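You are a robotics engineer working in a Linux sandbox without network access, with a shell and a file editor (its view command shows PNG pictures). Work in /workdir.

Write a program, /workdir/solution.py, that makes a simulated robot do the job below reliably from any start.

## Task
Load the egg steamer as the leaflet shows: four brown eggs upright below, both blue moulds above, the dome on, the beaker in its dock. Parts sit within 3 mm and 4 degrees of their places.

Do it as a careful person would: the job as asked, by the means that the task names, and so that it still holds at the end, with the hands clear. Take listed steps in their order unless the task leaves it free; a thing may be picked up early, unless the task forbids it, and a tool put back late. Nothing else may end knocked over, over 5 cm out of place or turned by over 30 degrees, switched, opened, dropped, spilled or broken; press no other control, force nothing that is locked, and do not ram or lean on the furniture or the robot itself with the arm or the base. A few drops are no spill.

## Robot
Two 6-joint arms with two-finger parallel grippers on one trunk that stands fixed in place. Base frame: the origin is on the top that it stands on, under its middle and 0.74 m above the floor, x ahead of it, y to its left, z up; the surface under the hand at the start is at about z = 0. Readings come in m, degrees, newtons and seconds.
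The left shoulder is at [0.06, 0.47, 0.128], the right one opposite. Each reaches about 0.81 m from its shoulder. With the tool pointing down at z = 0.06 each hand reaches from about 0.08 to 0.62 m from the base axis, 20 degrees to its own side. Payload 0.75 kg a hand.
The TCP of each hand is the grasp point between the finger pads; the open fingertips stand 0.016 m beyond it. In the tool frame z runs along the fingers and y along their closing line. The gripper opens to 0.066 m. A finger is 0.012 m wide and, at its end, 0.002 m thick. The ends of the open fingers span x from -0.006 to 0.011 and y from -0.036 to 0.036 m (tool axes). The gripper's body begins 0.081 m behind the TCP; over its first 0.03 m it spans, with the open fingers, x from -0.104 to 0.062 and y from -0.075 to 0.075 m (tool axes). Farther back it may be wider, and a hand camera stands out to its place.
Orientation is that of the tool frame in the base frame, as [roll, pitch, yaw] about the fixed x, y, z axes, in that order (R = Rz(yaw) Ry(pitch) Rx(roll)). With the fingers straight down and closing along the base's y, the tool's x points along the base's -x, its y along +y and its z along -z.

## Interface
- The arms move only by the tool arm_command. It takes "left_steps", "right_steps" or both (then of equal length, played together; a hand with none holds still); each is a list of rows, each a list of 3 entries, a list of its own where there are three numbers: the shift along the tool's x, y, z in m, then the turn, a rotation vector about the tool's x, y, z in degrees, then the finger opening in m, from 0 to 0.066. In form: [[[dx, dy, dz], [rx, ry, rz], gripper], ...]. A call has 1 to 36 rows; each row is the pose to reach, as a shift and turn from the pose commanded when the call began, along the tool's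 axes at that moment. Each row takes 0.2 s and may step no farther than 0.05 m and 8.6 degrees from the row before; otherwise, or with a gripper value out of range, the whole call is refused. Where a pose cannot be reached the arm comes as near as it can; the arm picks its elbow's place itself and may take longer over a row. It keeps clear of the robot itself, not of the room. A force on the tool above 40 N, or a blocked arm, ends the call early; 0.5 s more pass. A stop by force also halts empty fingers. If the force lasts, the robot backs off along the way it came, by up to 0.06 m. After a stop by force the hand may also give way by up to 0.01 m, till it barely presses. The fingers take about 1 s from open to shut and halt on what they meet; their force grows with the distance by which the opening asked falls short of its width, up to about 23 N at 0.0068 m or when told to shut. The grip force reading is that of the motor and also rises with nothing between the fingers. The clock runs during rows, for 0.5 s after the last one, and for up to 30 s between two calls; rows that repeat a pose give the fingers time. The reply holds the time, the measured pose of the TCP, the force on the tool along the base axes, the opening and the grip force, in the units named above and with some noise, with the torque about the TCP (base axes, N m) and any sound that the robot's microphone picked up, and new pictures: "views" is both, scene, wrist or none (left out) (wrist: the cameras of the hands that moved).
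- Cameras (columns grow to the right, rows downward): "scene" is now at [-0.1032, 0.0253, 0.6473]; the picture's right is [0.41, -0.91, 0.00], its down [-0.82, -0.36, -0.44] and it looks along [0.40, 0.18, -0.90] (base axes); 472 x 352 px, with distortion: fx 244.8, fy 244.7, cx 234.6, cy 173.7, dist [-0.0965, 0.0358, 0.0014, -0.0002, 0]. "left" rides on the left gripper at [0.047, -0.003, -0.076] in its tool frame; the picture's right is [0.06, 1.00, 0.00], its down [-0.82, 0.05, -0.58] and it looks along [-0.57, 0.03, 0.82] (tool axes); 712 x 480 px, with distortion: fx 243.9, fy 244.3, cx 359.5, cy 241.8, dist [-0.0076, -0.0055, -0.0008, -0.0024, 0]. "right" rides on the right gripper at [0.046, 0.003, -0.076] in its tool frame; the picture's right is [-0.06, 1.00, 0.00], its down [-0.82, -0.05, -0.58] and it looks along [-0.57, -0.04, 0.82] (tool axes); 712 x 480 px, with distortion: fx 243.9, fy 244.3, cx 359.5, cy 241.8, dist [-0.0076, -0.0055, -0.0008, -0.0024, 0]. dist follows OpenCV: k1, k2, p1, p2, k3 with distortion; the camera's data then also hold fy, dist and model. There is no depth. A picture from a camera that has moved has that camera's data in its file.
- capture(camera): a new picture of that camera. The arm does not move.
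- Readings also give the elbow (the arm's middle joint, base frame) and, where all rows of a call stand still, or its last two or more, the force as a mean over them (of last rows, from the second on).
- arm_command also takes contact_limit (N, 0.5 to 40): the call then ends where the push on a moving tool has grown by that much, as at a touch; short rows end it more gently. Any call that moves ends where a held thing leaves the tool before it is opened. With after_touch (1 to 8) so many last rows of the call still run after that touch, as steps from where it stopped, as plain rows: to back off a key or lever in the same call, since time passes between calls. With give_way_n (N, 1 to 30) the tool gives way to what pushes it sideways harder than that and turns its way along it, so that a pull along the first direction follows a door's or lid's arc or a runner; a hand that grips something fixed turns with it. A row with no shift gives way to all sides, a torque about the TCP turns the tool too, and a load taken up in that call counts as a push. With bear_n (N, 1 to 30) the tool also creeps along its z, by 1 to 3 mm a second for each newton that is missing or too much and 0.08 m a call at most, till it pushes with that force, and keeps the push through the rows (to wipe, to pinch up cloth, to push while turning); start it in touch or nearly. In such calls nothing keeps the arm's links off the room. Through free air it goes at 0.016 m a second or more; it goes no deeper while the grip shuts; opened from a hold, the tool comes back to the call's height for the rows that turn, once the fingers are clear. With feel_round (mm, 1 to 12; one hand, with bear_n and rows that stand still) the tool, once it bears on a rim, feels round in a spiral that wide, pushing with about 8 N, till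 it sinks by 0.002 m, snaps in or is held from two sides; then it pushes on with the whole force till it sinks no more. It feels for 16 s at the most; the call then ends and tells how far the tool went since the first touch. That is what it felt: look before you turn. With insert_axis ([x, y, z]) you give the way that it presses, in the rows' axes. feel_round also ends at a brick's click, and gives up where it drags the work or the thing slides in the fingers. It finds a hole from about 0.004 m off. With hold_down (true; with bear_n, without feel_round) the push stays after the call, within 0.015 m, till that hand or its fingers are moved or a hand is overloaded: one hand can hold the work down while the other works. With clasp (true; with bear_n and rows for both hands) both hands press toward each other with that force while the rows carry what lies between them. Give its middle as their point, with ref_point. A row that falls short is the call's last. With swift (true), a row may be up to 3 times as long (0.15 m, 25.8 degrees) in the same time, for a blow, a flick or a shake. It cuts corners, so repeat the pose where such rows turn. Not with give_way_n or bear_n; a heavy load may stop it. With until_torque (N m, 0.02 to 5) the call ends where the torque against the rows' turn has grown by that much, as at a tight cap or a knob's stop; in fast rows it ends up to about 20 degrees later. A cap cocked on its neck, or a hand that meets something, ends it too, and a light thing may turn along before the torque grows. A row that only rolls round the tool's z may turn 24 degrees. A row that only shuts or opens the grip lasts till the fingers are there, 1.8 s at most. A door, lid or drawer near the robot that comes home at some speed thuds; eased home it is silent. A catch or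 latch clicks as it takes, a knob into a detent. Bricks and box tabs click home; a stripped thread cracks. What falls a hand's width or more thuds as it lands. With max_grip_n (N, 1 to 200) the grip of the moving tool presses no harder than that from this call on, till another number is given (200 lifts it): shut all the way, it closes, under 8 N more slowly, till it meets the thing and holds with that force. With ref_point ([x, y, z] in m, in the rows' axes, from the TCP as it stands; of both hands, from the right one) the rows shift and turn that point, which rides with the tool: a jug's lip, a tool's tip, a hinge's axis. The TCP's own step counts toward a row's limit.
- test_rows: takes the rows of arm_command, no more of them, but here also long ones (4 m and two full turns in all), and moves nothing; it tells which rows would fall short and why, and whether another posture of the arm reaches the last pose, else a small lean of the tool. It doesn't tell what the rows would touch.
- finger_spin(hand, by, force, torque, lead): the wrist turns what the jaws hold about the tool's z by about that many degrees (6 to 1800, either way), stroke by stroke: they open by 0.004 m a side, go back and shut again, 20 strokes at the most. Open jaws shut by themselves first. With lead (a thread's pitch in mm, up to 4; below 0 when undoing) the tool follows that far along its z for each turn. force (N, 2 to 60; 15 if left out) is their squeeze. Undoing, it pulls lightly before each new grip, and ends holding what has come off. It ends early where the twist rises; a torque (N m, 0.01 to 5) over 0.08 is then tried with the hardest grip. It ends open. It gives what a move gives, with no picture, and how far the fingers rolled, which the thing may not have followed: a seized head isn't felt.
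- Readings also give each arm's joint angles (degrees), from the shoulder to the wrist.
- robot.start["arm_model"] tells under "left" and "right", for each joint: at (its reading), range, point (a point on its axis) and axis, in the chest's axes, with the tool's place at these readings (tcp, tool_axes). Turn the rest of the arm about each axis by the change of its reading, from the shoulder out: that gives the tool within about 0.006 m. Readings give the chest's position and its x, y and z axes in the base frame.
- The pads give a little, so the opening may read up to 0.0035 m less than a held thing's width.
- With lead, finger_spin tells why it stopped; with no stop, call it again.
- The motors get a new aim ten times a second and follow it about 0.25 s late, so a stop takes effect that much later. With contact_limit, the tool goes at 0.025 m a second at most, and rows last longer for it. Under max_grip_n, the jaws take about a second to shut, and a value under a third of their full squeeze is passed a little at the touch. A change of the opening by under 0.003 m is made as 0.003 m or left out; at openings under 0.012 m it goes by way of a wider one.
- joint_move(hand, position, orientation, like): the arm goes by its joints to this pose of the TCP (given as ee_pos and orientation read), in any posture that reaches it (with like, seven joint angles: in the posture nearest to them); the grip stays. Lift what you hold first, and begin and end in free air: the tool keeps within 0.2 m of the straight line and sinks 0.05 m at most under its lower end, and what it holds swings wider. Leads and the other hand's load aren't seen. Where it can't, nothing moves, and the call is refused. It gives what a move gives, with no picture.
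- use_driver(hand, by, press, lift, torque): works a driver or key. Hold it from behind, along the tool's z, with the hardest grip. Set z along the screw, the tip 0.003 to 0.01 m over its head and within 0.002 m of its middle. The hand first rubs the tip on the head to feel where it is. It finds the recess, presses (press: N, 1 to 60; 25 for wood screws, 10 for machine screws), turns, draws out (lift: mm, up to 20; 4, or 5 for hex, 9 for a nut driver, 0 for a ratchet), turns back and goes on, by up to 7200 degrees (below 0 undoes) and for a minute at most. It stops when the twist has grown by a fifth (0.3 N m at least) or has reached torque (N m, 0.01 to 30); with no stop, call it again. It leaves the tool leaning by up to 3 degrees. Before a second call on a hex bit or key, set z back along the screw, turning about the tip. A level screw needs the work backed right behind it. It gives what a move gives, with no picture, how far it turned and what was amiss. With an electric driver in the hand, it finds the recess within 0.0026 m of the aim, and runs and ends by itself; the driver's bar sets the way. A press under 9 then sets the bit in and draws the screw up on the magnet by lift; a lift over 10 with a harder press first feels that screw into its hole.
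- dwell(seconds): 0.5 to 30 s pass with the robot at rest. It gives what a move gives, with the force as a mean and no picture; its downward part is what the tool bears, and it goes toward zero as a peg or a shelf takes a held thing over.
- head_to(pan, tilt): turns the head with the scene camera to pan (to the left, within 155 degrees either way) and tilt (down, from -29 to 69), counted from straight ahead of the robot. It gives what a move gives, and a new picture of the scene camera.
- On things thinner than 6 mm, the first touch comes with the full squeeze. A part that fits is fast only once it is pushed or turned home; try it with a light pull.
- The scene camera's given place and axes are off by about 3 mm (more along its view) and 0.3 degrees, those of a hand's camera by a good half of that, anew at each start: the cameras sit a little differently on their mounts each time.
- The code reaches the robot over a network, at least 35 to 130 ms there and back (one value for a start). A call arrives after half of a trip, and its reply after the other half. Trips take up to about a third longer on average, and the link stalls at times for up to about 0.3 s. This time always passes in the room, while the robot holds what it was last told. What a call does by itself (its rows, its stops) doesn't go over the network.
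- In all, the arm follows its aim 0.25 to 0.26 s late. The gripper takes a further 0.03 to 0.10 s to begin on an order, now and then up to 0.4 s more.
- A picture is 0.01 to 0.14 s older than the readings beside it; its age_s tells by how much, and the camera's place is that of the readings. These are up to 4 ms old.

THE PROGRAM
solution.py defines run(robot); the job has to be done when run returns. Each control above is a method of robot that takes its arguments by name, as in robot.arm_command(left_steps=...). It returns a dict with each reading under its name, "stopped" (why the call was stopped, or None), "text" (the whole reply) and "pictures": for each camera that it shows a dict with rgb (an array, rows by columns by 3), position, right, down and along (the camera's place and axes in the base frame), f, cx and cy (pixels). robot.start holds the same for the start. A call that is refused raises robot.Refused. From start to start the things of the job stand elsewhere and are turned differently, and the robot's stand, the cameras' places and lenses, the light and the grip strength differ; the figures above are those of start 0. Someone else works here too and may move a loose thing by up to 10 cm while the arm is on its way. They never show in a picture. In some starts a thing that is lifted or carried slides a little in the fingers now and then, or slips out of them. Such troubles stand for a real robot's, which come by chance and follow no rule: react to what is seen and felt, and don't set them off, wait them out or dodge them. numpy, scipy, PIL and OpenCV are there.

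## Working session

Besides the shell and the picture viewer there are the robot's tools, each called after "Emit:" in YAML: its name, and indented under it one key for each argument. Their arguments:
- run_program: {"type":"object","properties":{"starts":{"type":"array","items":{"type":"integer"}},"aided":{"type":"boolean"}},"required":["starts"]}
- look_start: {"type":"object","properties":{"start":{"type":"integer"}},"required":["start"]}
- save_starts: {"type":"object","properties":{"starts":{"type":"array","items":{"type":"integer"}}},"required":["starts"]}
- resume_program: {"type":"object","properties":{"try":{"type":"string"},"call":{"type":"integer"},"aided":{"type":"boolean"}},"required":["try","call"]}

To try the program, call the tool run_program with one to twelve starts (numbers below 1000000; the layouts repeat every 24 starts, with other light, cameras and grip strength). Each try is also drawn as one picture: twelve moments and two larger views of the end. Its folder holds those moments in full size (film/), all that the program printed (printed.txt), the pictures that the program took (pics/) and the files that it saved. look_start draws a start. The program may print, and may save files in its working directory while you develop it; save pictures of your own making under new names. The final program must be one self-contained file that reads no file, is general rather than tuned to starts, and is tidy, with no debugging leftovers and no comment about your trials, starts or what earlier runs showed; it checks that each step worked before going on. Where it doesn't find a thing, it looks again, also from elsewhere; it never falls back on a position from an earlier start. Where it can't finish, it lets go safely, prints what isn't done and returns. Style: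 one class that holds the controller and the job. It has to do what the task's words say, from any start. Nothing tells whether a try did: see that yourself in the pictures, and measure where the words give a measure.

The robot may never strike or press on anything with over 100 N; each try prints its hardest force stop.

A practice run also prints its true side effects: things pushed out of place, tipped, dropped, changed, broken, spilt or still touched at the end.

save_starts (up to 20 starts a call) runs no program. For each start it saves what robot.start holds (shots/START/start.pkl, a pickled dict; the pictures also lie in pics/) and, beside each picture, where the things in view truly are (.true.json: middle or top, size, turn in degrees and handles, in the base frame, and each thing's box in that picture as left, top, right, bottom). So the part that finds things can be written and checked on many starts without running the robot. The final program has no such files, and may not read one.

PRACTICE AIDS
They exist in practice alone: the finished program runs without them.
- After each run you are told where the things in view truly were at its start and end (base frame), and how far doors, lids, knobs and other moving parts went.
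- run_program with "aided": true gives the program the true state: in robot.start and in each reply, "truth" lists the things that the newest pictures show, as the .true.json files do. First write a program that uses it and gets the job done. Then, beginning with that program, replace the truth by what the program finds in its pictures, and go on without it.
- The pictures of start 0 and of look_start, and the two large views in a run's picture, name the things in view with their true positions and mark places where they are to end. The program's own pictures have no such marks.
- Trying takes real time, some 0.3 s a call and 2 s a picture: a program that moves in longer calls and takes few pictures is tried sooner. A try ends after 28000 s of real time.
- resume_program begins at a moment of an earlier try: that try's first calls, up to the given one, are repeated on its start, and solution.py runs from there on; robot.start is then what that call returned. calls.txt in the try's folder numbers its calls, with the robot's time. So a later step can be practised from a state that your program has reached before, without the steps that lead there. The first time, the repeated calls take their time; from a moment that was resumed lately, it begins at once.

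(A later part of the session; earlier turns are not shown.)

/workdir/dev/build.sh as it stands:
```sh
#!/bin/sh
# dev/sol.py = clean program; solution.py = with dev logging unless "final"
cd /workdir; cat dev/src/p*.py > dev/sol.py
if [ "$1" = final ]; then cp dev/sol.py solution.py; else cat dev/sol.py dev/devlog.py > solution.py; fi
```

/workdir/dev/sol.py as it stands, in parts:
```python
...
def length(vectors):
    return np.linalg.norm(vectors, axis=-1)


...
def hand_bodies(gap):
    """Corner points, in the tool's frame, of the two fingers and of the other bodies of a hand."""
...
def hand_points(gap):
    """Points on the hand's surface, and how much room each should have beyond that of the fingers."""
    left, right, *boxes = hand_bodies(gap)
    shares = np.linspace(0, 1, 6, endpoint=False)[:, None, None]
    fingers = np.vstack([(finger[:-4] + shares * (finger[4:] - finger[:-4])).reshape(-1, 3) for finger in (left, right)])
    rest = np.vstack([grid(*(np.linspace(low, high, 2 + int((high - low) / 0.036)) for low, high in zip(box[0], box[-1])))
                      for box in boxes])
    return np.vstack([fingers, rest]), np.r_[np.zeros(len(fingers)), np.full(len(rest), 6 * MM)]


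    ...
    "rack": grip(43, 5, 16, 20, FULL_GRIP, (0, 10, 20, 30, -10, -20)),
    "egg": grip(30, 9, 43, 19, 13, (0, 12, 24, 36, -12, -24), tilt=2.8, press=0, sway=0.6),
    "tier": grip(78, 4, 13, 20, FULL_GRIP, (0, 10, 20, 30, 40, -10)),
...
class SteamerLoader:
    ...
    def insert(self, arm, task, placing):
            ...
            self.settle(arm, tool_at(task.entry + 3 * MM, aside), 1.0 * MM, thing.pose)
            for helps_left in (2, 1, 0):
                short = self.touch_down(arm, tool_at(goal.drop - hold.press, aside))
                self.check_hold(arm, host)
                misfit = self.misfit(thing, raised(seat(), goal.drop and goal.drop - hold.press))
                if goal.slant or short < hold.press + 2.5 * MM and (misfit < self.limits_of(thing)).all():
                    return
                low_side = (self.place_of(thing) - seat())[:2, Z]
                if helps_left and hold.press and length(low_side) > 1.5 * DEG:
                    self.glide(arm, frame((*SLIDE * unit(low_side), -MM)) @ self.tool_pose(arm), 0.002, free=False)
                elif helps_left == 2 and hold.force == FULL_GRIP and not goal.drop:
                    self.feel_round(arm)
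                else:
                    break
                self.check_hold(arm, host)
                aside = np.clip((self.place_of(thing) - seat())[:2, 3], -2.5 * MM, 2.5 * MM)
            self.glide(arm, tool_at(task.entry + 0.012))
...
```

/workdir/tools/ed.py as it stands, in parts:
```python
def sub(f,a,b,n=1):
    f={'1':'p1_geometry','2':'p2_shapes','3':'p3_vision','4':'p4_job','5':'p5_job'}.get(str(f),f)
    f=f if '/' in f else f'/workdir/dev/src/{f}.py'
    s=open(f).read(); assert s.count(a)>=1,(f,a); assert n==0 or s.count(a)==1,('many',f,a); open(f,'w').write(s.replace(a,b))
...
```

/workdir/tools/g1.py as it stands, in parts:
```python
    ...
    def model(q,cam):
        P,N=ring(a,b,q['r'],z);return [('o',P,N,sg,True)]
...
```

```bash
cd /workdir; cat dev/src/p3_vision.py; cat tools/fin.py; cat /tmp/s13.py /tmp/s14.py 2>/dev/null | head -80
```

```text
# ---------------------------------------------------------------------------- vision

EDGE_WAYS = 8
NUDGE = 1e-5
NUDGES = pose_of(np.vstack([np.zeros(6), NUDGE * np.eye(6)]))


def camera_as_read(picture):
    axes = np.array([picture["right"], picture["down"], picture["along"]]).T
    return frame(picture["position"], Rotation.from_matrix(axes).as_matrix())


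def view_of(picture):
    """A picture's lens and pixels. The maps made from it are added when they are first needed."""
    smooth = cv2.GaussianBlur(picture["rgb"].astype(np.float32), (0, 0), 0.6)
    grain = float(np.median(length(smooth[::4, 1::4] - smooth[::4, :-1:4][:, :smooth[:, 1::4].shape[1]])))
    return Record(focal=np.array([picture["f"], picture["fy"]]), centre=np.array([picture["cx"], picture["cy"]]),
                  distortion=picture["dist"], smooth=smooth, faintest=max(1.6, 1.5 * grain),
                  masked=np.zeros(smooth.shape[:2], np.uint8), edge_map=None, colour_maps=None)


def project(view, points):
    """Pixels of points given in the camera's frame."""
    flat = points[..., :2] / np.maximum(points[..., 2:], 0.004)
    k1, k2, p1, p2, k3 = view.distortion
    bent = flat * np.minimum(1, 1.8 / (length(flat)[..., None] + 1e-9))
    x, y = bent[..., X], bent[..., Y]
    r2 = x * x + y * y
    gain = 1 + r2 * (k1 + r2 * (k2 + r2 * k3))
    skew = np.stack([2 * p1 * x * y + p2 * (r2 + 2 * x * x), p1 * (r2 + 2 * y * y) + 2 * p2 * x * y], -1)
    return (flat * gain[..., None] + skew) * view.focal + view.centre


def cells(view, pixels):
    rows, columns = view.masked.shape
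    return (np.clip(pixels[..., 1] + 0.5, 0, rows - 1).astype(int),
            np.clip(pixels[..., 0] + 0.5, 0, columns - 1).astype(int))


def in_sight(view, pixels):
    inside = ((pixels > 3) & (pixels < np.array(view.masked.shape[::-1]) - 4)).all(-1)
    return inside & (view.masked[cells(view, pixels)] == 0)


def mask_bodies(view, bodies, border):
    """Leave out of the view what these convex bodies (points in the camera's frame) cover."""
    for points in bodies:
        if (points[:, Z] > 0.01).any():
            hull = cv2.convexHull(np.clip(project(view, points), -5000, 5000).astype(np.int32))
            cv2.fillConvexPoly(view.masked, hull, 1)
            cv2.polylines(view.masked, [hull], True, 1, 2 * border)


def silhouette(points, eye):
    """Evenly spaced points round a convex body as the eye sees it, and the way the outline runs at each."""
    sight = unit(points.mean(0) - eye)
    across = unit(np.cross(sight, (0.6, 0.8, 0.01)))
    rays = points - eye
    flat = rays @ np.c_[across, np.cross(across, sight)] / np.maximum(rays @ sight, 0.004)[:, None]
    hull = cv2.convexHull(flat.astype(np.float32), returnPoints=False)[:, 0]
    corners, flat = points[np.r_[hull, hull[0]]], flat[np.r_[hull, hull[0]]]
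    run = np.r_[0, np.cumsum(length(np.diff(flat, axis=0)))] * length(points.mean(0) - eye)
    marks = np.linspace(0, run[-1], max(40, int(run[-1] / (4 * MM))), endpoint=False)
    behind, here, ahead = (np.stack([np.interp((marks + step) % run[-1], run, axis) for axis in corners.T], -1)
                           for step in (-1.5 * MM, 0, 1.5 * MM))
    return here, unit(ahead - behind)


def unblocked(points, eye, blockers):
    """Blockers are (pose of this thing in their frame, their solids)."""
    free = np.ones(len(points), bool)
    for into, solids in blockers:
        free &= ~hidden_by(solids, moved(into, points), moved(into, eye[None])[0], 0.8 * MM)
    return free


def visible_edges(view, model, pose, blockers):
    """Points on the edges that show of a thing at this pose in the camera's frame, their ways and tints."""
    eye = inverse(pose)[:3, 3]
    drawing = model.far if length(eye) / view.focal[0] > 1.7 * MM and unit(eye)[Z] > 0.5 else model.near
    rims = drawing.rims
    facing = (unit(eye - rims[:, :3]) * rims[:, 3:6]).sum(1)
    rims = rims[(facing >= rims[:, 9]) & (facing <= rims[:, 10]) & (eye[Z] > rims[:, Z])]
    rims = rims[~hidden_by(model.solids, rims[:, :3], eye, -0.5 * MM)]
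    rows = [np.c_[rims[:, :3], np.cross((0, 0, 1), rims[:, 3:6]), rims[:, 6:9]]]
    for points, tint in drawing.bodies:
        points, ways = silhouette(points, eye)
        rows.append(np.c_[points, ways, np.tile(tint, (len(points), 1))])
    rows = np.vstack(rows)
    rows = rows[in_sight(view, project(view, moved(pose, rows[:, :3])))]
    rows = rows[unblocked(rows[:, :3], eye, blockers)]
    return rows[:, :3], rows[:, 3:6], rows[:, 6:]


def edge_normals(view, pose, points, ways):
    """Pixels of edge points, their outward normals, and how a twist of the thing moves them along these."""
    pixels = project(view, moved(pose @ NUDGES, points))
    along = unit(project(view, moved(pose, points + NUDGE * ways)) - pixels[0])
    normals = np.c_[-along[:, 1], along[:, 0]]
    return pixels[0], normals, ((pixels[1:] - pixels[0]) * normals).sum(-1).T / NUDGE


def edge_offsets(view, pixels, normals, tints, reach):
    """How far along each normal a fitting edge lies, in pixels, and whether there is one."""
    steps = np.arange(-reach - 1, reach + 1.01, 0.5)
    line = pixels[:, None] + steps[:, None] * normals[:, None]
    along = np.c_[-normals[:, 1], normals[:, 0]][:, None]
    lanes = [cv2.remap(view.smooth, (line + side * along).astype(np.float32), None, cv2.INTER_CUBIC,
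                       borderMode=cv2.BORDER_REPLICATE) for side in (-1.5, 0, 1.5)]
    mean = sum(lanes) / 3
    change = mean[:, 2:] - mean[:, :-2]
    strength = length(change)
    slant = length(lanes[2] - lanes[0])[:, 1:-1] / 3
    fitting = ((change * tints[:, None]).sum(-1) >= -0.1 * strength) & (strength > view.faintest) & (slant < 0.45 * strength)
    before, here, after = strength[:, :-2], strength[:, 1:-1], strength[:, 2:]
    score = ((here >= after) & (here > before) & fitting[:, 1:-1]) * np.sqrt(here) * np.exp(-(steps[2:-2] / reach) ** 2)
    best = np.arange(len(pixels)), score.argmax(1)
    peak = 0.25 * (before[best] - after[best]) / np.minimum(before[best] + after[best] - 2 * here[best], -1e-6)
    return steps[2:-2][best[1]] + np.clip(peak, -0.5, 0.5), score[best] > 0


def fit_edges(view, model, pose, guess, doubt, blockers, reaches=(3, 2, 1.5, 1.5)):
    """Draw a thing's pose in the camera's frame onto the picture's edges, held near the guess by its doubt.

    The picture's evidence comes back as: slopes @ (twist from the fitted pose) = pulls, with unit noise.
    """
    stiffness = np.linalg.inv(doubt)
    for reach in reaches:
        points, ways, tints = visible_edges(view, model, pose, blockers)
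        if len(points) < 12:
            return None
        pixels, normals, slopes = edge_normals(view, pose, points, ways)
        offsets, found = edge_offsets(view, pixels, normals, tints, reach)
        astray = twist_of(inverse(guess) @ pose)
        trust = found * min(1, 30 / len(points)) / 0.25 ** 2
        step = np.zeros(6)
        for tolerance in np.array([0.8, 0.5, 0.3, 0.25]) * reach:
            weights = trust / (1 + ((offsets - slopes @ step) / tolerance) ** 2)
            step = np.linalg.solve(slopes.T * weights @ slopes + stiffness,
                                   slopes.T * weights @ offsets - stiffness @ astray)
        pose = pose @ pose_of(step)
    misses = offsets - slopes @ step
    evidence = np.linalg.qr(np.sqrt(weights)[:, None] * np.c_[slopes, misses], mode="r")[:6]
    astray += step
    return Record(pose=pose, slopes=evidence[:, :6], pulls=evidence[:, 6], count=len(points),
                  match=float(np.mean(found * np.exp(-(misses / 0.7) ** 2))), strain=astray @ stiffness @ astray)


def fit_bias(view, model, pose):
    """Blur and small faults of a shape bias a fit by a share of a pixel, which matters most for its depth."""
    sight = inverse(pose @ model.middle)[:3, 3]
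    blur = np.hypot(0.3 * length(sight) / view.focal[0], 0.2 * MM)
    bias = spread(blur / MM, np.hypot(blur / model.radius / DEG, 0.1))
    bias[:3, :3] += np.outer(sight, sight) * (1.6 * blur / model.radius) ** 2
    bias[3:5, 3:5] *= 3
    across = unit(np.cross(sight, (0, 0, 1)))
    bias[3:, 3:] += np.outer(across, across) * model.nod ** 2
    return seen_from(inverse(model.middle), bias)


def edge_map(view):
    """For each of a few ways that an edge can run, every pixel's distance from the nearest such edge."""
    if view.edge_map is None:
        soft = cv2.GaussianBlur(view.smooth, (0, 0), 0.8)
        slopes = np.stack([cv2.Sobel(soft, -1, 1, 0), cv2.Sobel(soft, -1, 0, 1)])
        strongest = (slopes ** 2).sum(0).argmax(-1)
        dx, dy = np.take_along_axis(slopes, strongest[None, ..., None], -1)[..., 0]
        edges = cv2.Canny((4 * dx).astype(np.int16), (4 * dy).astype(np.int16), 18 * view.faintest, 32 * view.faintest,
                          L2gradient=True) > 0
        rows, columns = np.nonzero(edges & (view.masked == 0))
        ways = np.arctan2(dy[rows, columns], dx[rows, columns])
        view.edge_map = np.empty((EDGE_WAYS, *edges.shape), np.float32)
        for index in range(EDGE_WAYS):
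            alike = abs(wrapped(ways - index * np.pi / EDGE_WAYS, np.pi)) < 20 * DEG
            blank = np.ones(edges.shape, np.uint8)
            blank[rows[alike], columns[alike]] = 0
            view.edge_map[index] = cv2.distanceTransform(blank, cv2.DIST_L2, 3)
    return view.edge_map


def likely_poses(view, model, guess, doubt, blockers, count=4):
    """A few poses within the doubt about the guess at which the thing's edges lie near the picture's."""
    points, ways, _ = visible_edges(view, model, guess, blockers)
    if len(points) < 12:
        return []
    random = np.random.default_rng(0)
    chosen = random.permutation(len(points))[:110]
    points = points[chosen]
    normals = edge_normals(view, guess, points, ways[chosen])[1]
    layers = np.round(np.arctan2(normals[:, 1], normals[:, 0]) / np.pi * EDGE_WAYS).astype(int) % EDGE_WAYS
    root = np.linalg.cholesky(doubt).T

    def rate(draws, tolerance):
        pixels = project(view, moved(guess @ pose_of(draws @ root), points))
        near = 1 / (1 + (edge_map(view)[(layers, *cells(view, pixels))] / tolerance) ** 2)
        return np.where(in_sight(view, pixels), near, 0.3).mean(-1) - 0.003 * (draws ** 2).sum(-1), pixels

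    def distinct_best(scores, pixels, number, apart):
        best = []
        while len(best) < number and scores.max() > -1:
            best.append(scores.argmax())
            scores = np.where(length(pixels[:, ::10] - pixels[best[-1], ::10]).mean(-1) < apart, -1, scores)
        return best

    draws = 1.2 * random.standard_normal((2000, 6))
    scores, pixels = rate(draws, 3.0)
    sway = max(length(pixels - pixels.mean(0)).mean(), 2.0)
    draws = draws[distinct_best(scores, pixels, 10, 3.0)]
    for size, tolerance in zip(np.geomspace(0.5, min(0.2, 1.5 / sway), 5), (3.0, 2.5, 2.0, 1.5, 1.2)):
        trials = draws[:, None] + size * np.vstack([np.zeros(6), random.standard_normal((49, 6))])
        scores = rate(trials.reshape(-1, 6), tolerance)[0].reshape(len(draws), -1)
        draws = trials[np.arange(len(draws)), scores.argmax(1)]
    return list(guess @ pose_of(draws[distinct_best(*rate(draws, 1.2), count, 1.5)] @ root))


def best_fit(view, model, guess, doubt, blockers, wide):
    """The best fit from the guess itself and, in a wide search, from other likely poses."""
    starts = [guess] + (likely_poses(view, model, guess, doubt, blockers) if wide else [])
    fits = [fit_edges(view, model, start, guess, doubt, blockers) for start in starts]
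    fits = [fit for fit in fits if fit]
    most = max((fit.count for fit in fits), default=0)
    return max(fits, key=lambda fit: fit.match * (fit.count / most) ** 0.3 - 0.003 * fit.strain, default=None)


def colour_maps(view, camera):
    """How well each pixel goes with each named colour. The table's own colour is the measure."""
    if view.colour_maps is None:
        logs = np.log(view.smooth + 8)
        tones = np.stack([logs[..., 0] - logs[..., 1], logs[..., 2] - logs[..., 1], logs[..., 1]], -1)
        pixels = project(view, moved(inverse(camera), grid(np.arange(0.03, 0.52, 0.01), np.arange(-0.3, 0.7, 0.01), [0])))
        table = tones[cells(view, pixels[in_sight(view, pixels)])]
        if len(table) < 20:
            table = tones[::8, ::8].reshape(-1, 3)
        table = table[table[:, 1] - table[:, 0] >= np.median(table[:, 1] - table[:, 0])]
        tones -= np.median(table[table[:, 2] >= np.percentile(table[:, 2], 30)], 0)
        likeness = {name: 1 / (1 + (((tones[..., None, :] - np.float32(mean)) / np.float32(width)) ** 2).sum(-1).min(-1) / 8) ** 3
                    for name, (mean, width) in COLOURS.items()}
        view.colour_maps = {name: 1.2 * like / (like + sum(likeness[rival] for rival in RIVALS.get(name, ["table"])) + 0.2)
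                            for name, like in likeness.items()}
    return view.colour_maps


def colour_scores(view, camera, model, poses):
    """How well the colours go with the thing at each of these poses in the base frame; 1 at best."""
    maps = colour_maps(view, camera)
    total = 0
    for colour, points, weight in model.patches:
        pixels = project(view, moved(inverse(camera) @ poses, points))
        total = total + weight * np.where(in_sight(view, pixels), maps[colour][cells(view, pixels)], 0.2).mean(-1)
    return total / sum(weight for _, _, weight in model.patches if weight > 0)


def colour_candidates(view, camera, model, spots, count):
    """Upright poses at a few of these spots (n x 3) where the colours suggest the thing, each in all quarter turns."""
    colour, points, _ = model.patches[0]
    pixels = project(view, moved(inverse(camera) @ frame(spots), points[::2]))
    promise = (colour_maps(view, camera)[colour][cells(view, pixels)] * in_sight(view, pixels)).mean(-1)
    spots = spots[promise > 0.5 * promise.max()]
    turns = np.arange(0, model.period, 12 * DEG) if model.period else [0.0]
    quarters = np.arange(0, model.period - DEG, np.pi / 2) if model.period else [0.0]
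    candidates = []
    if len(spots):
        scores = np.stack([colour_scores(view, camera, model, frame(spots, about(Z, turn))) for turn in turns], -1)
        while len(candidates) < count * len(quarters) and scores.max() > 0.1:
            spot, turn = np.unravel_index(scores.argmax(), scores.shape)
            candidates += [frame(spots[spot], about(Z, turns[turn] + quarter)) for quarter in quarters]
            scores[length(spots - spots[spot]) < max(0.025, 0.4 * model.radius)] = 0
    return candidates


"""fin.py RUNPREFIX : true end state of aided runs against the seats (mm sideways / deg tilt)"""
from rp import *
import glob,os
def check(run):
    R=load(run);T=truth_at(R,len(R.LOG)-1);b=T['base'][0]
    B=frame(np.r_[b['centre'][:2],0],about(Z,b['yaw']*DEG))@frame((-.023,0,0));out=[]
    for task in STEPS:
        for t in T.get(task.kind,[]):
            c=moved(inverse(B),np.array([t['centre']]))[0]*1e3
            d=length(task.seats[:,:2,3]*1e3-c[:2]).min();z=c[2]-dict(pan=38,rack=75,egg=66.5,tier=99,mould=125,dome=144,beaker=38)[task.kind]
            yaw=abs(wrapped((t['yaw']-b['yaw'])*DEG,np.pi))/DEG if SHAPES[task.kind].period else 0
            bad=d>3 or t['tilt']>3 or abs(z)>2 or yaw>3
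            out.append(f"{task.kind[0]}{d:.1f}/{t['tilt']}"+(f"/z{z:.0f}/y{yaw:.0f}!!" if bad else ''))
    return run+' '+' '.join(out)
if __name__=='__main__':
    for p in sys.argv[1:]:
        for d in sorted(glob.glob(f'/workdir/runs/{p}*')): print(check(os.path.basename(d)))
import sys; sys.path.insert(0,'/workdir/tools')
from rp import *
import glob,os
rows=[]
for d in sorted(glob.glob('runs/02[1456]_*')):
    run=os.path.basename(d);R=load(run)
    mv=[e for e in R.EV if e['ev']=='move'];ft=[e for e in R.EV if e['ev']=='fit']
    for c,(n,kw,r) in enumerate(R.LOG[:-8]):
        st=kw.get('left_steps')
        if st and len(st)==3 and abs(st[0][2]-.04933)<1e-4 and not any(st[0][0]) or st and len(st)==3 and abs(st[0][2]-.04933)<1e-4 and length(np.array(st[0][0]))<1e-6:
            T=[e for e in mv if e['call']<c][-1]['got'];p=T[:3,3]+.009*T[:3,2]
            if p[2]<.05: continue
            def eggs(i): return sorted([t for t in R.LOG[i][2].get('truth') or [] if 'brown' in t['name'] and t['centre'][2]>.06],key=lambda t:length(t['centre']-p))
            E=[eggs(i) for i in (c-1,c,c+1,c+3)]
            if not all(E) or E[0][0]['tilt']>15: continue
            later=[e for e in ft if e['call']>c+5]
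            P=min([o for e in later[:3] for k,o in e['others']+[(e['kind'],e['place'])] if k=='egg'],key=lambda o:length(o[:3,3]+(0,0,.028)-p))
            ax=T[:3,:3].T@np.r_[P[:2,2],0]/DEG
            rack=[t for t in R.LOG[c-1][2]['truth'] if 'rack' in t['name']]
            nb=[(t['tilt'],u['tilt']) for t in E[0][1:] for u in E[2][1:] if length(np.array(t['centre'])-u['centre'])<.005 and abs(t['tilt']-u['tilt'])>1]
            mvd=T[:3,:3].T@(np.array(E[2][0]['centre'])-E[0][0]['centre'])*1e3
            dr=T[:3,:3].T@(np.array(R.LOG[c][2]['left_ee_pos'])-[r for _,_,r in R.LOG[:c] if 'left_ee_pos' in r][-1]['left_ee_pos'])*1e3
            rows.append((max(e[0]['tilt'] for e in E[1:]),run[1:3]+run[9:],c,[e[0]['tilt'] for e in E],round(E[0][0]['centre'][2]*1e3),round(180-lean(T)/DEG),np.round(ax[:2]),np.round(mvd[:2]),np.round(dr,1),nb))
rows.sort(key=lambda r:-r[0]);print(len(rows),np.bincount([r[0] for r in rows]))
for r in rows[:26]+[r for r in rows[26:] if r[-1]]: print(*r[1:])
for z in (66,67,68,69): x=[abs(r[3][-1]-r[3][0]) for r in rows if r[4]==z];print(z,len(x),np.round(np.mean(x),1) if x else '')
print('held tilt',np.bincount([r[3][0] for r in rows]))
import sys; sys.path.insert(0,'/workdir/tools')
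from rp import *
import glob,os
rows=[]
for d in sorted(glob.glob('runs/02[1456]_*')):
    run=os.path.basename(d);R=load(run)
    mv=[e for e in R.EV if e['ev']=='move'];ft=[e for e in R.EV if e['ev']=='fit']
    for c,(n,kw,r) in enumerate(R.LOG[:-8]):
        st=kw.get('left_steps')
        if st and len(st)==3 and abs(st[0][2]-.04933)<1e-4 and not any(st[0][0]) or st and len(st)==3 and abs(st[0][2]-.04933)<1e-4 and length(np.array(st[0][0]))<1e-6:
            T=[e for e in mv if e['call']<c][-1]['got'];p=T[:3,3]+.009*T[:3,2]
            if p[2]<.05: continue
            def eggs(i): return sorted([t for t in R.LOG[i][2].get('truth') or [] if 'brown' in t['name'] and t['centre'][2]>.06],key=lambda t:length(t['centre']-p))
            E=[eggs(i) for i in (c-1,c,c+1,c+3)]
            if not all(E) or E[0][0]['tilt']>15: continue
            later=[e for e in ft if e['call']>c+5]
            P=min([o for e in later[:3] for k,o in e['others']+[(e['kind'],e['place'])] if k=='egg'],key=lambda o:length(o[:3,3]+(0,0,.028)-p))
            ax=T[:3,:3].T@np.r_[P[:2,2],0]/DEG
            rack=[t for t in R.LOG[c-1][2]['truth'] if 'rack' in t['name']]
            nb=[(t['tilt'],u['tilt']) for t in E[0][1:] for u in E[2][1:] if length(np.array(t['centre'])-u['centre'])<.005 and abs(t['tilt']-u['tilt'])>1]
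            mvd=T[:3,:3].T@(np.array(E[2][0]['centre'])-E[0][0]['centre'])*1e3
            dr=T[:3,:3].T@(np.array(R.LOG[c][2]['left_ee_pos'])-[r for _,_,r in R.LOG[:c] if 'left_ee_pos' in r][-1]['left_ee_pos'])*1e3
            pr=[r for _,_,r in R.LOG[:c] if 'left_ee_pos' in r][-1]
            RK=[o for e in later[:3] for k,o in e['others']+[(e['kind'],e['place'])] if k=='rack'][0]
            post=moved(inverse(T),moved(RK,np.array([[0,0,.045]])))[0]*1e3
            nb=[np.round(post),np.round(T[:3,:3].T@pr['left_force']),np.round(T[:3,:3].T@R.LOG[c][2]['left_force']),np.round(np.array(R.LOG[c][2]['left_joint angles'])-pr['left_joint angles'],1)[[0,1,3,4,5,6]],R.LOG[c][2]['left_finger_force']]
            rows.append((max(e[0]['tilt'] for e in E[1:]),run[1:3]+run[9:],c,[e[0]['tilt'] for e in E],round(E[0][0]['centre'][2]*1e3),round(180-lean(T)/DEG),np.round(ax[:2]),np.round(mvd[:2]),np.round(dr,1),nb))

rows.sort(key=lambda r:-abs(r[8][1]))
for r in rows[:14]+rows[60:68]: print(*r[1:4],r[8],*r[9])
```

```bash
cd /workdir; cat dev/devlog.py; cat tools/ed.py; cat dev/hook.sh; cat tools/tr.sh; python3 tools/fin.py 026
```

```text
# ======================================================================= DEV LOGGING (not in the final program)
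import pickle, traceback, time
np.set_printoptions(precision=1, suppress=True, linewidth=200)
LOG, EVENTS = [], []
TRACE = None
U6 = np.repeat([MM, DEG], 3)


import os
DROP, STOP = {}, None   # HOOKS
SEED = int(os.getcwd().split('start')[-1]) if 'start' in os.getcwd() else 0


class Tap:
    def __init__(s, robot):
        s.robot, s.start, s.t, s.Refused = robot, robot.start, 0, robot.Refused
        s.keep('start', {}, robot.start)

    def keep(s, name, kw, r):
        s.t = r.get('t', s.t)
        LOG.append((name, kw, {**r, 'pictures': {c: {k: v for k, v in p.items() if k != 'rgb'} for c, p in r.get('pictures', {}).items()}}))

    def __getattr__(s, name):
        def call(**kw):
            r = getattr(s.robot, name)(**kw)
            s.keep(name, kw, r)
            return r
        return call


class Dev(SteamerLoader):
    fits = []

    def say(s, *a):
        print(f'[{len(LOG) - 1} t{s.robot.t:.0f}]', *a, file=TRACE, flush=True)

    def truth(s, thing):
        ts = LOG[-1][2].get('truth') or []
        word = {'base': 'steamer base', 'egg': 'brown egg', 'holder': 'egg holder'}.get(thing.kind, thing.kind)
        c = moved(s.place_of(thing), np.array([(0, 0, thing.model.height / 2)]))[0]
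        ts = [t for t in ts if word in t['name']]
        if not ts:
            return ''
        t = min(ts, key=lambda t: length(t['centre'] - c))
        return f"| true {np.array(t['centre']) * 1e3} tilt {t['tilt']} est-true {(c - t['centre']) * 1e3}"

    def fit(s, view, thing, *a, **k):
        f = super().fit(view, thing, *a, **k)
        s.fits.append(f)
        if f:
            f.joints = view.arm and view.joints
        return f

    def absorb(s, view, thing, fit):
        EVENTS.append(dict(ev='fit', call=len(LOG) - 1, arm=view.arm and view.arm.name, joints=view.arm and view.joints, kind=thing.kind, slot=thing.slot.start, held=bool(thing.holder),
                           load=s.load(view.arm) if view.arm else 0, fit=fit, seat=thing.seat, guess=s.relation(view, thing)[0], place=s.place_of(thing), errors=s.errors.copy(),
                           others=[(o.kind, s.place_of(o)) for o in s.things if o is not thing and not o.lost], camera=s.camera_pose(view), gap=view.arm and view.arm.gap))
        super().absorb(view, thing, fit)

    def measure(s, view, thing, *a, **k):
        s.fits = []
        guess = s.relation(view, thing)[0]
        r = super().measure(view, thing, *a, **k)
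        fs = [f for f in s.fits if f]
        EVENTS.append(dict(ev='measure', call=len(LOG) - 1, arm=view.arm and view.arm.name, kind=thing.kind, result=r, guess=guess, fits=fs, gap=view.arm and view.arm.gap,
                           others=[(o.kind, inverse(s.camera_pose(view)) @ s.place_of(o)) for o in s.things if o is not thing and not o.lost]))
        if fs and (view.arm or not r) or a and a[0] is not None:
            s.say('   see', view.arm.name[0] if view.arm else 'S', thing.kind + '*' * bool(thing.holder), r, *[f'n{f.count} m{f.match:.2f} s{f.strain:.0f}' for f in fs],
                  twist_of(inverse(guess) @ fs[-1].pose) / U6 if fs else '', s.truth(thing) if thing.kind != 'base' else '')
        return r

    def candidates(s, view, thing, *a, **k):
        s.cands = list(super().candidates(view, thing, *a, **k))
        return s.cands

    def search(s, view, thing, *a, **k):
        super().search(view, thing, *a, **k)
        s.say('search', view.arm.name[0] if view.arm else 'S', thing.kind, not thing.lost, thing.pose[:3, 3] * 1e3, round(heading(thing.pose) / DEG), [round(float(x), 2) for x in sorted((x[0] for x in s.cands), reverse=True)[:3]])

    def misfit(s, thing, seat):
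        r = super().misfit(thing, seat)
        d = twist_of(inverse(seat) @ s.place_of(thing) @ spin(-heading(inverse(seat) @ s.place_of(thing))))
        if r[0] < 0.03: s.say('MISFIT', thing.kind + '*' * bool(thing.holder), r / [MM, MM, DEG, DEG], d[:5] / U6[:5], s.truth(thing))
        return r

    def touch_down(s, arm, goal):
        r = super().touch_down(arm, goal)
        s.say('TOUCH', round(r / MM, 1))
        return r

    def attempt(s, action, *a):
        def traced(*a):
            try:
                action(*a)
            except Exception as e:
                s.say('TROUBLE', e)
                raise
        return super().attempt(traced, *a)

    def choose(s, task):
        t = time.process_time()
        w = super().choose(task)
        s.say('CHOOSE', task.kind, w.arm.name, round(w.effort, 2), 'cpu', round(time.process_time() - t, 1))
        return w

    def follow(s, arm, path, *a, **k):
        before = arm.joints, arm.aim, arm.lag.copy()
        try:
            super().follow(arm, path, *a, **k)
        finally:
            T = s.tool_pose(arm)
            EVENTS.append(dict(ev='move', call=len(LOG) - 1, arm=arm.name, before=before, joints=arm.joints, aim=arm.aim, goal=path[-1], got=T, load=s.load(arm), a=a, k=k,
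                               want=s.readings_for(arm, path[-1])))
            s.say('  move', arm.name[0], path[-1][:3, 3] * 1e3, 'miss', (T[:3, 3] - path[-1][:3, 3]) * 1e3, twist_of(T @ inverse(path[-1]))[3:] / DEG, 'F', LOG[-1][2].get(arm.name + '_force'))

    def set_fingers(s, arm, *a, **k):
        super().set_fingers(arm, *a, **k)
        s.say('  fingers', a, 'gap', arm.gap, LOG[-1][2][arm.name + '_finger_force'])

    def approach(s, way):
        arm, thing = way.arm, way.thing
        grasp = super().approach(way)
        T = thing.pose @ grasp
        s.say('TAKE', arm.name, thing.kind, thing.pose[:3, 3] * 1e3, 'joints', joints_for(arm.links, T) / DEG, 'lean', round(180 - lean(T) / DEG))
        return grasp

    def feel_round(s, arm):
        super().feel_round(arm)
        s.say('TOUCH feel', (LOG[-1][2]['stopped'] or '')[30:90], [l for l in LOG[-1][2]['text'].split('\n') if 'first touch' in l])

    def put_in(s, arm, task, placing):
        index = placing.goal
        s.say('PUT', arm.name, arm.held.kind, index.seat, index.drop, round(index.slant / DEG), 'effort', round(placing.effort, 2), 'joints', joints_for(arm.links, placing.tool) / DEG)
        return super().put_in(arm, task, placing)

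    def steps_left(s):
        left = super().steps_left()
        return [] if left and left[0].kind == STOP else left

    def settle_stance(s, view, thing):
        P = thing.pose
        super().settle_stance(view, thing)
        if thing.pose is not P:
            s.say('STANCE TAKE', thing.kind, round(lean(P) / DEG), '->', round(lean(thing.pose) / DEG), round(np.arctan2(thing.pose[1, 2], thing.pose[0, 2]) / DEG), s.truth(thing))

    def deliver(s, arm, task):
        thing = arm.held
        if DROP.get(thing.kind) and not getattr(thing, 'dropped', 0):
            DROP[thing.kind] -= 1
            thing.dropped = 1
            rg = np.random.default_rng(SEED * 10 + DROP[thing.kind])
            spots = [p for p in s.bare_spots(thing) if p[0, 3] < 0.33] + [thing.taken_from]
            for i in rg.permutation(len(spots)):
                a = rg.uniform(0, 7)
                tilt = pose_of([0, 0, 0, 0.4 * np.cos(a), 0.4 * np.sin(a), 0]) if thing.model.toppled else pose_of([0, 0, 0, 0.15 * np.cos(a), 0.15 * np.sin(a), 0])
                pl = s.best_placing(arm, goal_at(raised(spots[i], 0.02 if thing.model.toppled and thing.kind != 'mould' else 0.04) @ tilt), True)
                if pl.effort < 3:
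                    s.travel(arm, pl.tool)
                    s.set_fingers(arm, GRIPS[thing.kind].width + 0.02)
                    s.robot.dwell(seconds=1)
                    s.rise(arm, 0.05)
                    raise RuntimeError('DEV drop')
        super().deliver(arm, task)

    def set_down(s, arm, spots):
        s.say('SETDOWN', arm.name, arm.held.kind, len(spots))
        return super().set_down(arm, spots)


def run(robot):
    global TRACE
    TRACE = open('trace.txt', 'w')
    job = Dev(Tap(robot))
    t0 = time.process_time()
    try:
        job.run()
    except Exception:
        print(traceback.format_exc())
    for arm in job.arms:
        job.say(arm.name, 'errors', np.round(job.errors[arm.slot][:6] / DEG, 2).tolist(), np.round(job.errors[arm.slot][6:12] / DEG, 2).tolist(), job.errors[arm.slot][12:18] / U6, np.round(arm.lag / DEG, 2).tolist())
    print('cpu', time.process_time() - t0, 'calls', len(LOG), 'pictures', sum(n == 'capture' for n, _, _ in LOG))
    pickle.dump((LOG, EVENTS), open('log.pkl', 'wb'))
def sub(f,a,b,n=1):
    f={'1':'p1_geometry','2':'p2_shapes','3':'p3_vision','4':'p4_job','5':'p5_job'}.get(str(f),f)
    f=f if '/' in f else f'/workdir/dev/src/{f}.py'
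    s=open(f).read(); assert s.count(a)>=1,(f,a); assert n==0 or s.count(a)==1,('many',f,a); open(f,'w').write(s.replace(a,b))
DEV='/workdir/dev/devlog.py'
#!/bin/sh
# hook.sh "{'egg':2}" "'tier'"
cd /workdir; dev/build.sh; sed -i "s/^DROP, STOP = .*# HOOKS/DROP, STOP = $1, ${2:-None}/" solution.py; grep -n "^DROP, STOP" solution.py
#!/bin/sh
# tr.sh RUN [from [to]] : compact trace; env ALL=1 shows all
f=$(ls -d /workdir/runs/$1*)/trace.txt
awk -v a=${2:-0} -v b=${3:-99999} -v all=${ALL:-0} '{n=substr($1,2)+0} n>=a&&n<=b { if(all==2 || (all==1 && !/  move/) || /TAKE|PUT|TOUCH|MISFIT|TROUBLE|SETDOWN|False|fingers \(0,/ ) print }' $f | sed 's/  */ /g; s/\[ /[/g; s/ \]/]/g' | cut -c1-${C:-170}
026_start10 p0.4/0 r1.7/0 e1.2/1 e2.1/0 e1.9/1 e1.6/1 t1.1/0 m1.1/0 m1.9/0 d1.8/0 b0.5/0
026_start17 p1.2/0 r0.4/0 e0.7/1 e0.8/0 e1.0/2 e0.3/1 t2.0/0 m1.4/0 m2.1/0 d2.4/0 b0.6/0
026_start19 p1.8/0 r1.4/0 e1.0/0 e0.8/2 e0.7/1 e1.1/0 t1.7/0 m0.9/0 m0.9/0 d1.7/0 b0.7/0
026_start20 p0.8/0 r1.4/0 e1.3/0 e0.9/5/z-0/y0!! e0.7/0 e0.8/2 t1.2/0 m1.8/0 m2.7/0 d2.0/0 b1.5/0
026_start21 p0.7/0 r1.5/0 e1.2/1 e1.4/2 e1.7/1 e0.8/0 t0.7/0 m0.9/0 m1.1/0 d0.7/0 b1.4/0
026_start22 p1.8/0 r0.9/0 e1.5/3 e2.1/1 e1.0/1 e1.5/2 t1.8/0 m1.6/0 m1.2/0 d1.8/0 b0.8/0
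026_start23 p0.7/0 r0.3/0 e0.6/0 e1.3/2 e1.0/2 e0.8/1 t0.7/0 m0.6/0 m0.5/0 d0.7/0 b1.2/0
026_start5 p0.8/0 r0.2/0 e0.4/4/z0/y0!! e1.0/0 e1.0/1 e0.1/0 t1.2/0 m1.9/0 m1.1/0 d2.2/0 b218.2/0/z-8/y0!!
026_start7 p1.5/0 r0.1/0 e0.6/1 e0.2/1 e0.4/1 e1.1/0 t1.1/0 m1.2/0 m1.3/0 d0.1/0 b0.3/0
026_start8 p2.1/0 r0.8/0 e0.8/3 e1.1/3 e1.2/0 e0.7/0 t2.1/0 m2.6/0 m2.1/0 d2.7/0 b0.9/0
```

```bash
cd /workdir; python3 /tmp/s13.py | cut -c1-170 | (head -16; echo ...; tail -6); grep -h Trouble runs/026*/printed.txt | sort | uniq -c; cat tools/mock.py | head -70
```

```text
112 [29 39 21 15  1  3  0  0  1  1  1  0  1]
2621 100 [1, 2, 12, 12] 68 1 [-5. -8.] [-1. -1.] [ 0.2 -3.3  0. ] []
2621 169 [1, 2, 10, 10] 68 25 [ 1. -9.] [1. 0.] [-0.8 -2.4  0.2] []
2416 92 [8, 9, 9, 9] 67 51 [ 3. -9.] [ 1. -0.] [ 0.1 -0.1  0.2] []
2112 121 [0, 8, 8, 8] 69 0 [-2. -5.] [-1. -0.] [0.2 0.5 0.7] []
213 107 [1, 5, 5, 5] 69 1 [4. 1.] [2. 1.] [-0.2 -0.6  0.1] []
2518 202 [4, 5, 3, 3] 67 1 [2. 2.] [-0.  0.] [-0.3 -2.5  0.2] []
267 83 [1, 5, 5, 5] 68 1 [-1.  4.] [-1.  1.] [0.1 1.3 1.8] []
267 155 [3, 3, 4, 4] 67 0 [ 4. -1.] [-1. -0.] [-0.1 -2.5 -0.1] []
2111 143 [1, 2, 3, 3] 67 24 [3. 1.] [ 2. -2.] [-0.2  1.7 -0. ] []
2111 166 [1, 3, 3, 3] 67 1 [1. 1.] [ 2. -1.] [0.2 1.5 1.6] []
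2112 75 [2, 3, 3, 3] 67 0 [2. 2.] [ 1. -1.] [0.4 2.3 0.6] []
2112 144 [3, 3, 3, 3] 67 1 [-1. -1.] [0. 0.] [ 0.9 -0.1  1.4] []
213 83 [1, 3, 3, 3] 68 0 [-2.  0.] [0. 0.] [ 0.4 -0.2  1.6] []
213 204 [2, 3, 3, 3] 68 1 [-4. -1.] [-1.  0.] [0.  0.2 1.6] []
217 104 [1, 1, 3, 3] 69 1 [ 1. -2.] [1. 1.] [-0.3 -2.6  0.5] []
...
      1 Trouble: the base isn't found
      2 Trouble: the base isn't where it was
      6 Trouble: the egg doesn't sit well
      1 Trouble: the egg isn't where it was
      1 Trouble: the left arm was stopped: stopped in row 4 (left hand): the held thing left the tool; the commanded pose is now the measured one
      1 Trouble: the mould doesn't sit well
"""mock.py [shift] starts... : planner only, ideal arms, true poses"""
from dv import *
import sol,os
sol.LAG*=0
class Bot:
    class Refused(Exception): pass
    def __init__(s,n):
        s.start=pickle.load(open(f'/workdir/shots/{n}/start.pkl','rb'));s.r=dict(s.start);s.rows=s.calls=s.pics=0
    def pose(s,a): return frame(s.r[a+'_ee_pos'],Rotation.from_euler('xyz',s.r[a+'_orientation'],degrees=True).as_matrix())
    def arm_command(s,**k):
        for a in('left','right'):
            if a+'_steps' in k:
                R=k[a+'_steps'];T=np.array([np.zeros(6)]+[np.r_[r[0],np.array(r[1])*DEG] for r in R]);P=s.pose(a)@pose_of(T);d=twist_of(inverse(P[:-1])@P[1:])
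                assert length(d[:,:3]).max()<.05 and length(d[:,3:]).max()<8.6*DEG and length(np.diff(T[:,:3],axis=0)).max()<.05
                if length(np.diff(T[:,3:],axis=0)).max()>8.6*DEG: s.rv=length(np.diff(T[:,3:],axis=0)).max()/DEG
                s.r[a+'_ee_pos']=P[-1,:3,3];s.r[a+'_orientation']=Rotation.from_matrix(P[-1,:3,:3]).as_euler('xyz',degrees=True);s.r[a+'_finger_gap']=R[-1][2] or s.width;s.rows+=len(R);s.calls+=1
        return {**s.r,'stopped':None}
class Mock(SteamerLoader):
    def look(s,arm=None):
        s.robot.pics+=1
        if not hasattr(s,'sv'): p=s.robot.start['pictures']['scene'];s.sv=view_of(p);s.sv.arm=None;s.sv.as_read=camera_as_read(p)
        return s.sv
    def learn_lag(s,*a): pass
    def measure(s,*a): return True
    def settle_turn(s,v,t): t.fresh=False
    def search(s,v,t):
        for i,(k,P) in enumerate(s.T):
            if k==t.kind: s.assume(t,P,spread(1,1));del s.T[i];return
    def approach(s,w):
        arm,t=w.arm,w.thing;g=super().approach(w)
        s.robot.width=GRIPS[t.kind].width;s.out.append(f"{t.kind}{'R'*(arm.name=='right')}{round(180-lean(t.pose@g)/DEG) or ''}{'L'*bool(lean(t.pose)>1)}");return g
    def settle_stance(s,*a): pass
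    def lose(s,t): pass
    def put_in(s,arm,task,p):
        i=p.goal;s.drop=i.drop
        if i.slant: s.out[-1]+=f's{i.slant/DEG:.0f}'
        if task.kind=='beaker': s.out[-1]+=f'd{i.drop*1e3:.0f}'
        if p.effort>1.5: s.out[-1]+=f'({p.effort:.1f})'
        super().put_in(arm,task,p)
    def vantage(s,*a):
        v=super().vantage(*a)
        if v is None: s.out.append('(nv)')
        return v
    def touch_down(s,arm,goal):
        if not s.__dict__.pop('drop',0): goal=raised(goal,GRIPS[arm.held.kind].press)
        return super().touch_down(arm,goal)
    def set_down(s,*a): s.out[-1]+='>';super().set_down(*a)
    def route(s,arm,goal):
        p=super().route(arm,goal);c=s.clearance(arm,p,max(arm.gap,arm.opening),cargo=True)
        if c.min()<min(.004,c[0]-.001,c[-1]-.001): s.out.append(f'!room{c.min()*1e3:.0f}')
        s.top=max(s.top,p[:,2,3].max() if arm.held else 0)
        return p
    def attempt(s,f,*a):
        try: f(*a);return True
        except RuntimeError as e:
            if s.out[-1:]!=[f'[{e}]']: s.out.append(f'[{e}]')
            return False
def truth(n):
    T={}
    for c in('scene','left','right'):
        for t in (lambda j:j if isinstance(j,list) else j['things'])(json.load(open(f'/workdir/shots/{n}/pics/000_{c}.true.json'))): T[t['name'],tuple(t['centre'])]=t
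    T=list(T.values());o=true_things(T)
    for t in T:
        if t['name']=='leaflet' and t['centre'][1]>-.1: o.append(('leaflet',frame([*t['centre'][:2],0],about(Z,(t['yaw']+90)*DEG))@frame((-.0965,0,0))))
    return o
def one(n):
    j=Mock(Bot(n));j.T=truth(n);j.out=[];j.top=0;t=time.time();note=''
    miss=[k for k,(c,_) in SOUGHT.items() if sum(x[0]==k for x in j.T)<c]
    if miss:
        v=j.look()
```

```bash
cd /workdir; dev/build.sh; (cd tools; time python3 mock.py $(seq 0 23) > /tmp/mock_before.txt 2>&1); cut -c1-200 /tmp/mock_before.txt; tail -12 tools/mock.py
```

```text
0  pan(1.8) rack egg egg12 egg egg tier10 mould mould dome beaker30d0  top0.23 28s 
1  pan(1.8) rack egg egg egg egg tier20 mould mould12 dome beaker30d0  top0.25 30s 
2  pan(1.9) rack egg egg12 egg24 egg24 tier30 mould mould12 dome beakerR30d0  top0.23 26s 
3  pan(1.8) rack egg egg egg12 egg36(2.0) tier30 mould mould dome beaker20d12(2.3)  top0.23 23s 
4  pan(1.8) rack egg egg egg egg24 tier30 mould mould dome beakerR20d0  top0.24 25s 
5  pan(1.8) rack egg egg egg egg tier30 mould mould12 dome beaker30d0  top0.25 28s 
6  pan(1.8) rack egg egg egg egg12 tier40 mould mould12 dome beaker20d12  top0.24 26s 
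7  pan(1.8) rack egg egg egg egg tier20 mould mould12 dome beaker30d0  top0.23 27s 
8  pan(1.8) rack egg egg egg egg tier20 mould mould12 dome beaker30d0  top0.23 27s 
9  pan(1.9) rack egg egg12 egg egg12 tier20 mould mould12 dome beaker20d12  top0.23 27s 
10  pan(1.8) rack egg egg egg egg tier20 mould mould dome beaker30d0  top0.24 25s 
11  pan(1.8) rack egg egg egg egg12 tier20 mould mould12 dome beaker30d0  top0.23 26s 
12  pan(1.9) rack egg egg egg egg24 tier30 mould mould dome beaker30d0(3.0)  top0.25 24s 
13  pan(1.8) rack egg egg egg egg12 tier30 mould12 mould12 dome beakerR30d0  top0.23 24s 
14  pan(1.8) rack egg egg egg egg tier10 mould12 mould12 dome beaker30d0  top0.23 29s 
15  pan(1.9) rack egg egg egg24 egg36(2.1) tier40 mould mould12 dome beakerR30d0  top0.23 27s 
16  pan(1.9) rack egg egg12 egg12 egg24 tier30 mould mould12 dome beakerR20d0  top0.24 24s 
17  pan(1.8) rack egg egg egg egg tier30 mould mould dome beaker30d0  top0.23 29s 
18  pan(1.9) rack egg egg egg egg tier10 mould mould12 dome beaker30d0  top0.25 30s 
19  pan(1.9) rack egg egg egg24 egg24 tier40 mould mould12 dome beakerR20d0  top0.23 23s 
20  pan(1.8) rack egg egg egg egg tier20 mould mould dome beaker30d0  top0.23 29s 
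21  pan(1.8) rack egg egg egg egg24 tier30 mould12 mould12 dome10 beaker20d0  top0.26 26s 
22  pan(1.9) rack egg egg12 egg24 egg12 tier30 mould mould dome beaker20d0(2.3)  top0.23 22s 
23  pan(1.8) rack egg egg egg12 egg24 tier40 mould mould dome beakerR20d0  top0.24 21s 
            c=np.array([rg.uniform(.08,.33),rg.uniform(-.1,.45),0])
            if j.vacant(c[None],th,.029).all() and length(c[:2]-(.06,.47))>.17: break
        h=rg.uniform(0,7);th.pose=frame(c)@spin(h)@th.model.toppled[0];th.fresh=False;note+=f'{np.round(c[:2]*1e3)} {np.degrees(wrapped(h)):.0f}'
        if kind=='egg': j.steps_left=lambda:[t for t in SteamerLoader.steps_left(j) if t.kind in('pan','rack','egg')]
    sol.ROUNDS=5
    import io,contextlib
    with contextlib.redirect_stdout(io.StringIO()) as f: j.run()
    return f"{n} {note} {' '.join(j.out)} {'' if 'loaded' in f.getvalue() else 'FAIL'} top{j.top:.2f} {time.time()-t:.0f}s {getattr(j.robot,'rv','')}"
if __name__=='__main__':
    from multiprocessing import Pool
    with Pool(2) as P:
        for r in P.imap(one,[int(a) for a in sys.argv[1:]] or range(24)): print(r,flush=True)
real	5m13.944s
user	10m15.766s
sys	0m1.264s
```

```bash
cd /workdir/tools; python3 - <<'E'
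from ed import *
sub(2,'''    left, right, *boxes = hand_bodies(gap)
    shares = np.linspace(0, 1, 6, endpoint=False)[:, None, None]
    fingers = np.vstack([(finger[:-4] + shares * (finger[4:] - finger[:-4])).reshape(-1, 3) for finger in (left, right)])
''','''    left, right, *boxes = hand_bodies(gap)
    corners = np.reshape([left, right], (2, -1, 4, 3))
    rings = np.concatenate([corners, (corners + corners[:, :, [1, 3, 0, 2]]) / 2], 2)
    fingers = np.vstack([(rings[:, level] + share * (rings[:, level + 1] - rings[:, level])).reshape(-1, 3)
                         for level, count in enumerate((7, 2, 3)) for share in np.arange(count) / count])
''')
sub(4,'tilt=2.8, press=0, sway=0.6)','tilt=2.8, press=1, sway=0.6)')
sub(5,'if helps_left and hold.press and length(low_side)','if helps_left and not thing.model.nod and length(low_side)')
E
cd ..; dev/build.sh; cd tools; time python3 mock.py $(seq 0 23) > /tmp/mock_after.txt 2>&1; diff /tmp/mock_before.txt /tmp/mock_after.txt | grep '^>' | cut -c1-170
```

```text
> 0  pan(1.8) rack egg egg12 egg12 egg tier10 mould mould dome beaker30d0  top0.23 30s 
> 1  pan(1.8) rack egg egg egg egg tier20 mould mould12 dome beaker30d0  top0.25 34s 
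> 2  pan(1.9) rack egg egg12 egg24 egg24(1.5) tier30 mould mould12 dome beakerR30d0  top0.23 27s 
> 3  pan(1.8) rack egg egg egg12 egg36(2.0) tier30 mould mould dome beaker20d12(2.3)  top0.23 24s 
> 4  pan(1.8) rack egg egg egg egg24 tier30 mould mould dome beakerR20d0  top0.24 29s 
> 5  pan(1.8) rack egg egg egg egg tier30 mould mould12 dome beaker30d0  top0.25 33s 
> 6  pan(1.8) rack egg egg egg egg12 tier40 mould mould12 dome beaker20d12  top0.24 30s 
> 7  pan(1.8) rack egg egg egg egg tier20 mould mould12 dome beaker30d0  top0.23 31s 
> 8  pan(1.8) rack egg egg egg egg tier20 mould mould12 dome beaker30d0  top0.23 31s 
> 9  pan(1.9) rack egg egg12 egg egg12 tier20 mould mould12 dome beaker20d12  top0.23 31s 
> 10  pan(1.8) rack egg egg egg egg tier20 mould mould dome beaker30d0  top0.24 31s 
> 11  pan(1.8) rack egg egg egg egg12 tier20 mould mould12 dome beaker30d0  top0.23 29s 
> 12  pan(1.9) rack egg egg egg egg24 tier30 mould mould dome beaker30d6(2.9)  top0.25 26s 
> 13  pan(1.8) rack egg egg egg egg12 tier30 mould12 mould12 dome beakerR30d0  top0.23 27s 
> 14  pan(1.8) rack egg egg egg egg tier10 mould12 mould12 dome beaker30d0  top0.23 34s 
> 15  pan(1.9) rack egg egg egg24 egg36(2.1) tier40 mould mould12 dome beakerR30d0  top0.23 29s 
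> 16  pan(1.9) rack egg egg12 egg12 egg24(1.5) tier30 mould mould12 dome beakerR20d0  top0.24 28s 
> 17  pan(1.8) rack egg egg egg egg tier30 mould mould dome beaker30d0  top0.23 35s 
> 18  pan(1.9) rack egg egg egg egg tier10 mould mould12 dome beaker30d0  top0.25 32s 
> 19  pan(1.9) rack egg egg egg24 egg24(1.5) tier40 mould mould12 dome beakerR20d0  top0.23 25s 
> 20  pan(1.8) rack egg egg egg egg tier20 mould mould dome beaker30d0  top0.23 31s 
> 21  pan(1.8) rack egg egg egg egg24 tier30 mould12 mould12 dome10 beaker20d0  top0.26 28s 
> 22  pan(1.9) rack egg egg12 egg24 egg12 tier30 mould mould dome beaker20d0(2.2)  top0.23 23s 
> 23  pan(1.8) rack egg egg egg12 egg24(1.6) tier40 mould mould dome beakerR20d0  top0.24 22s 
real	5m51.713s
user	11m23.419s
sys	0m1.279s
```

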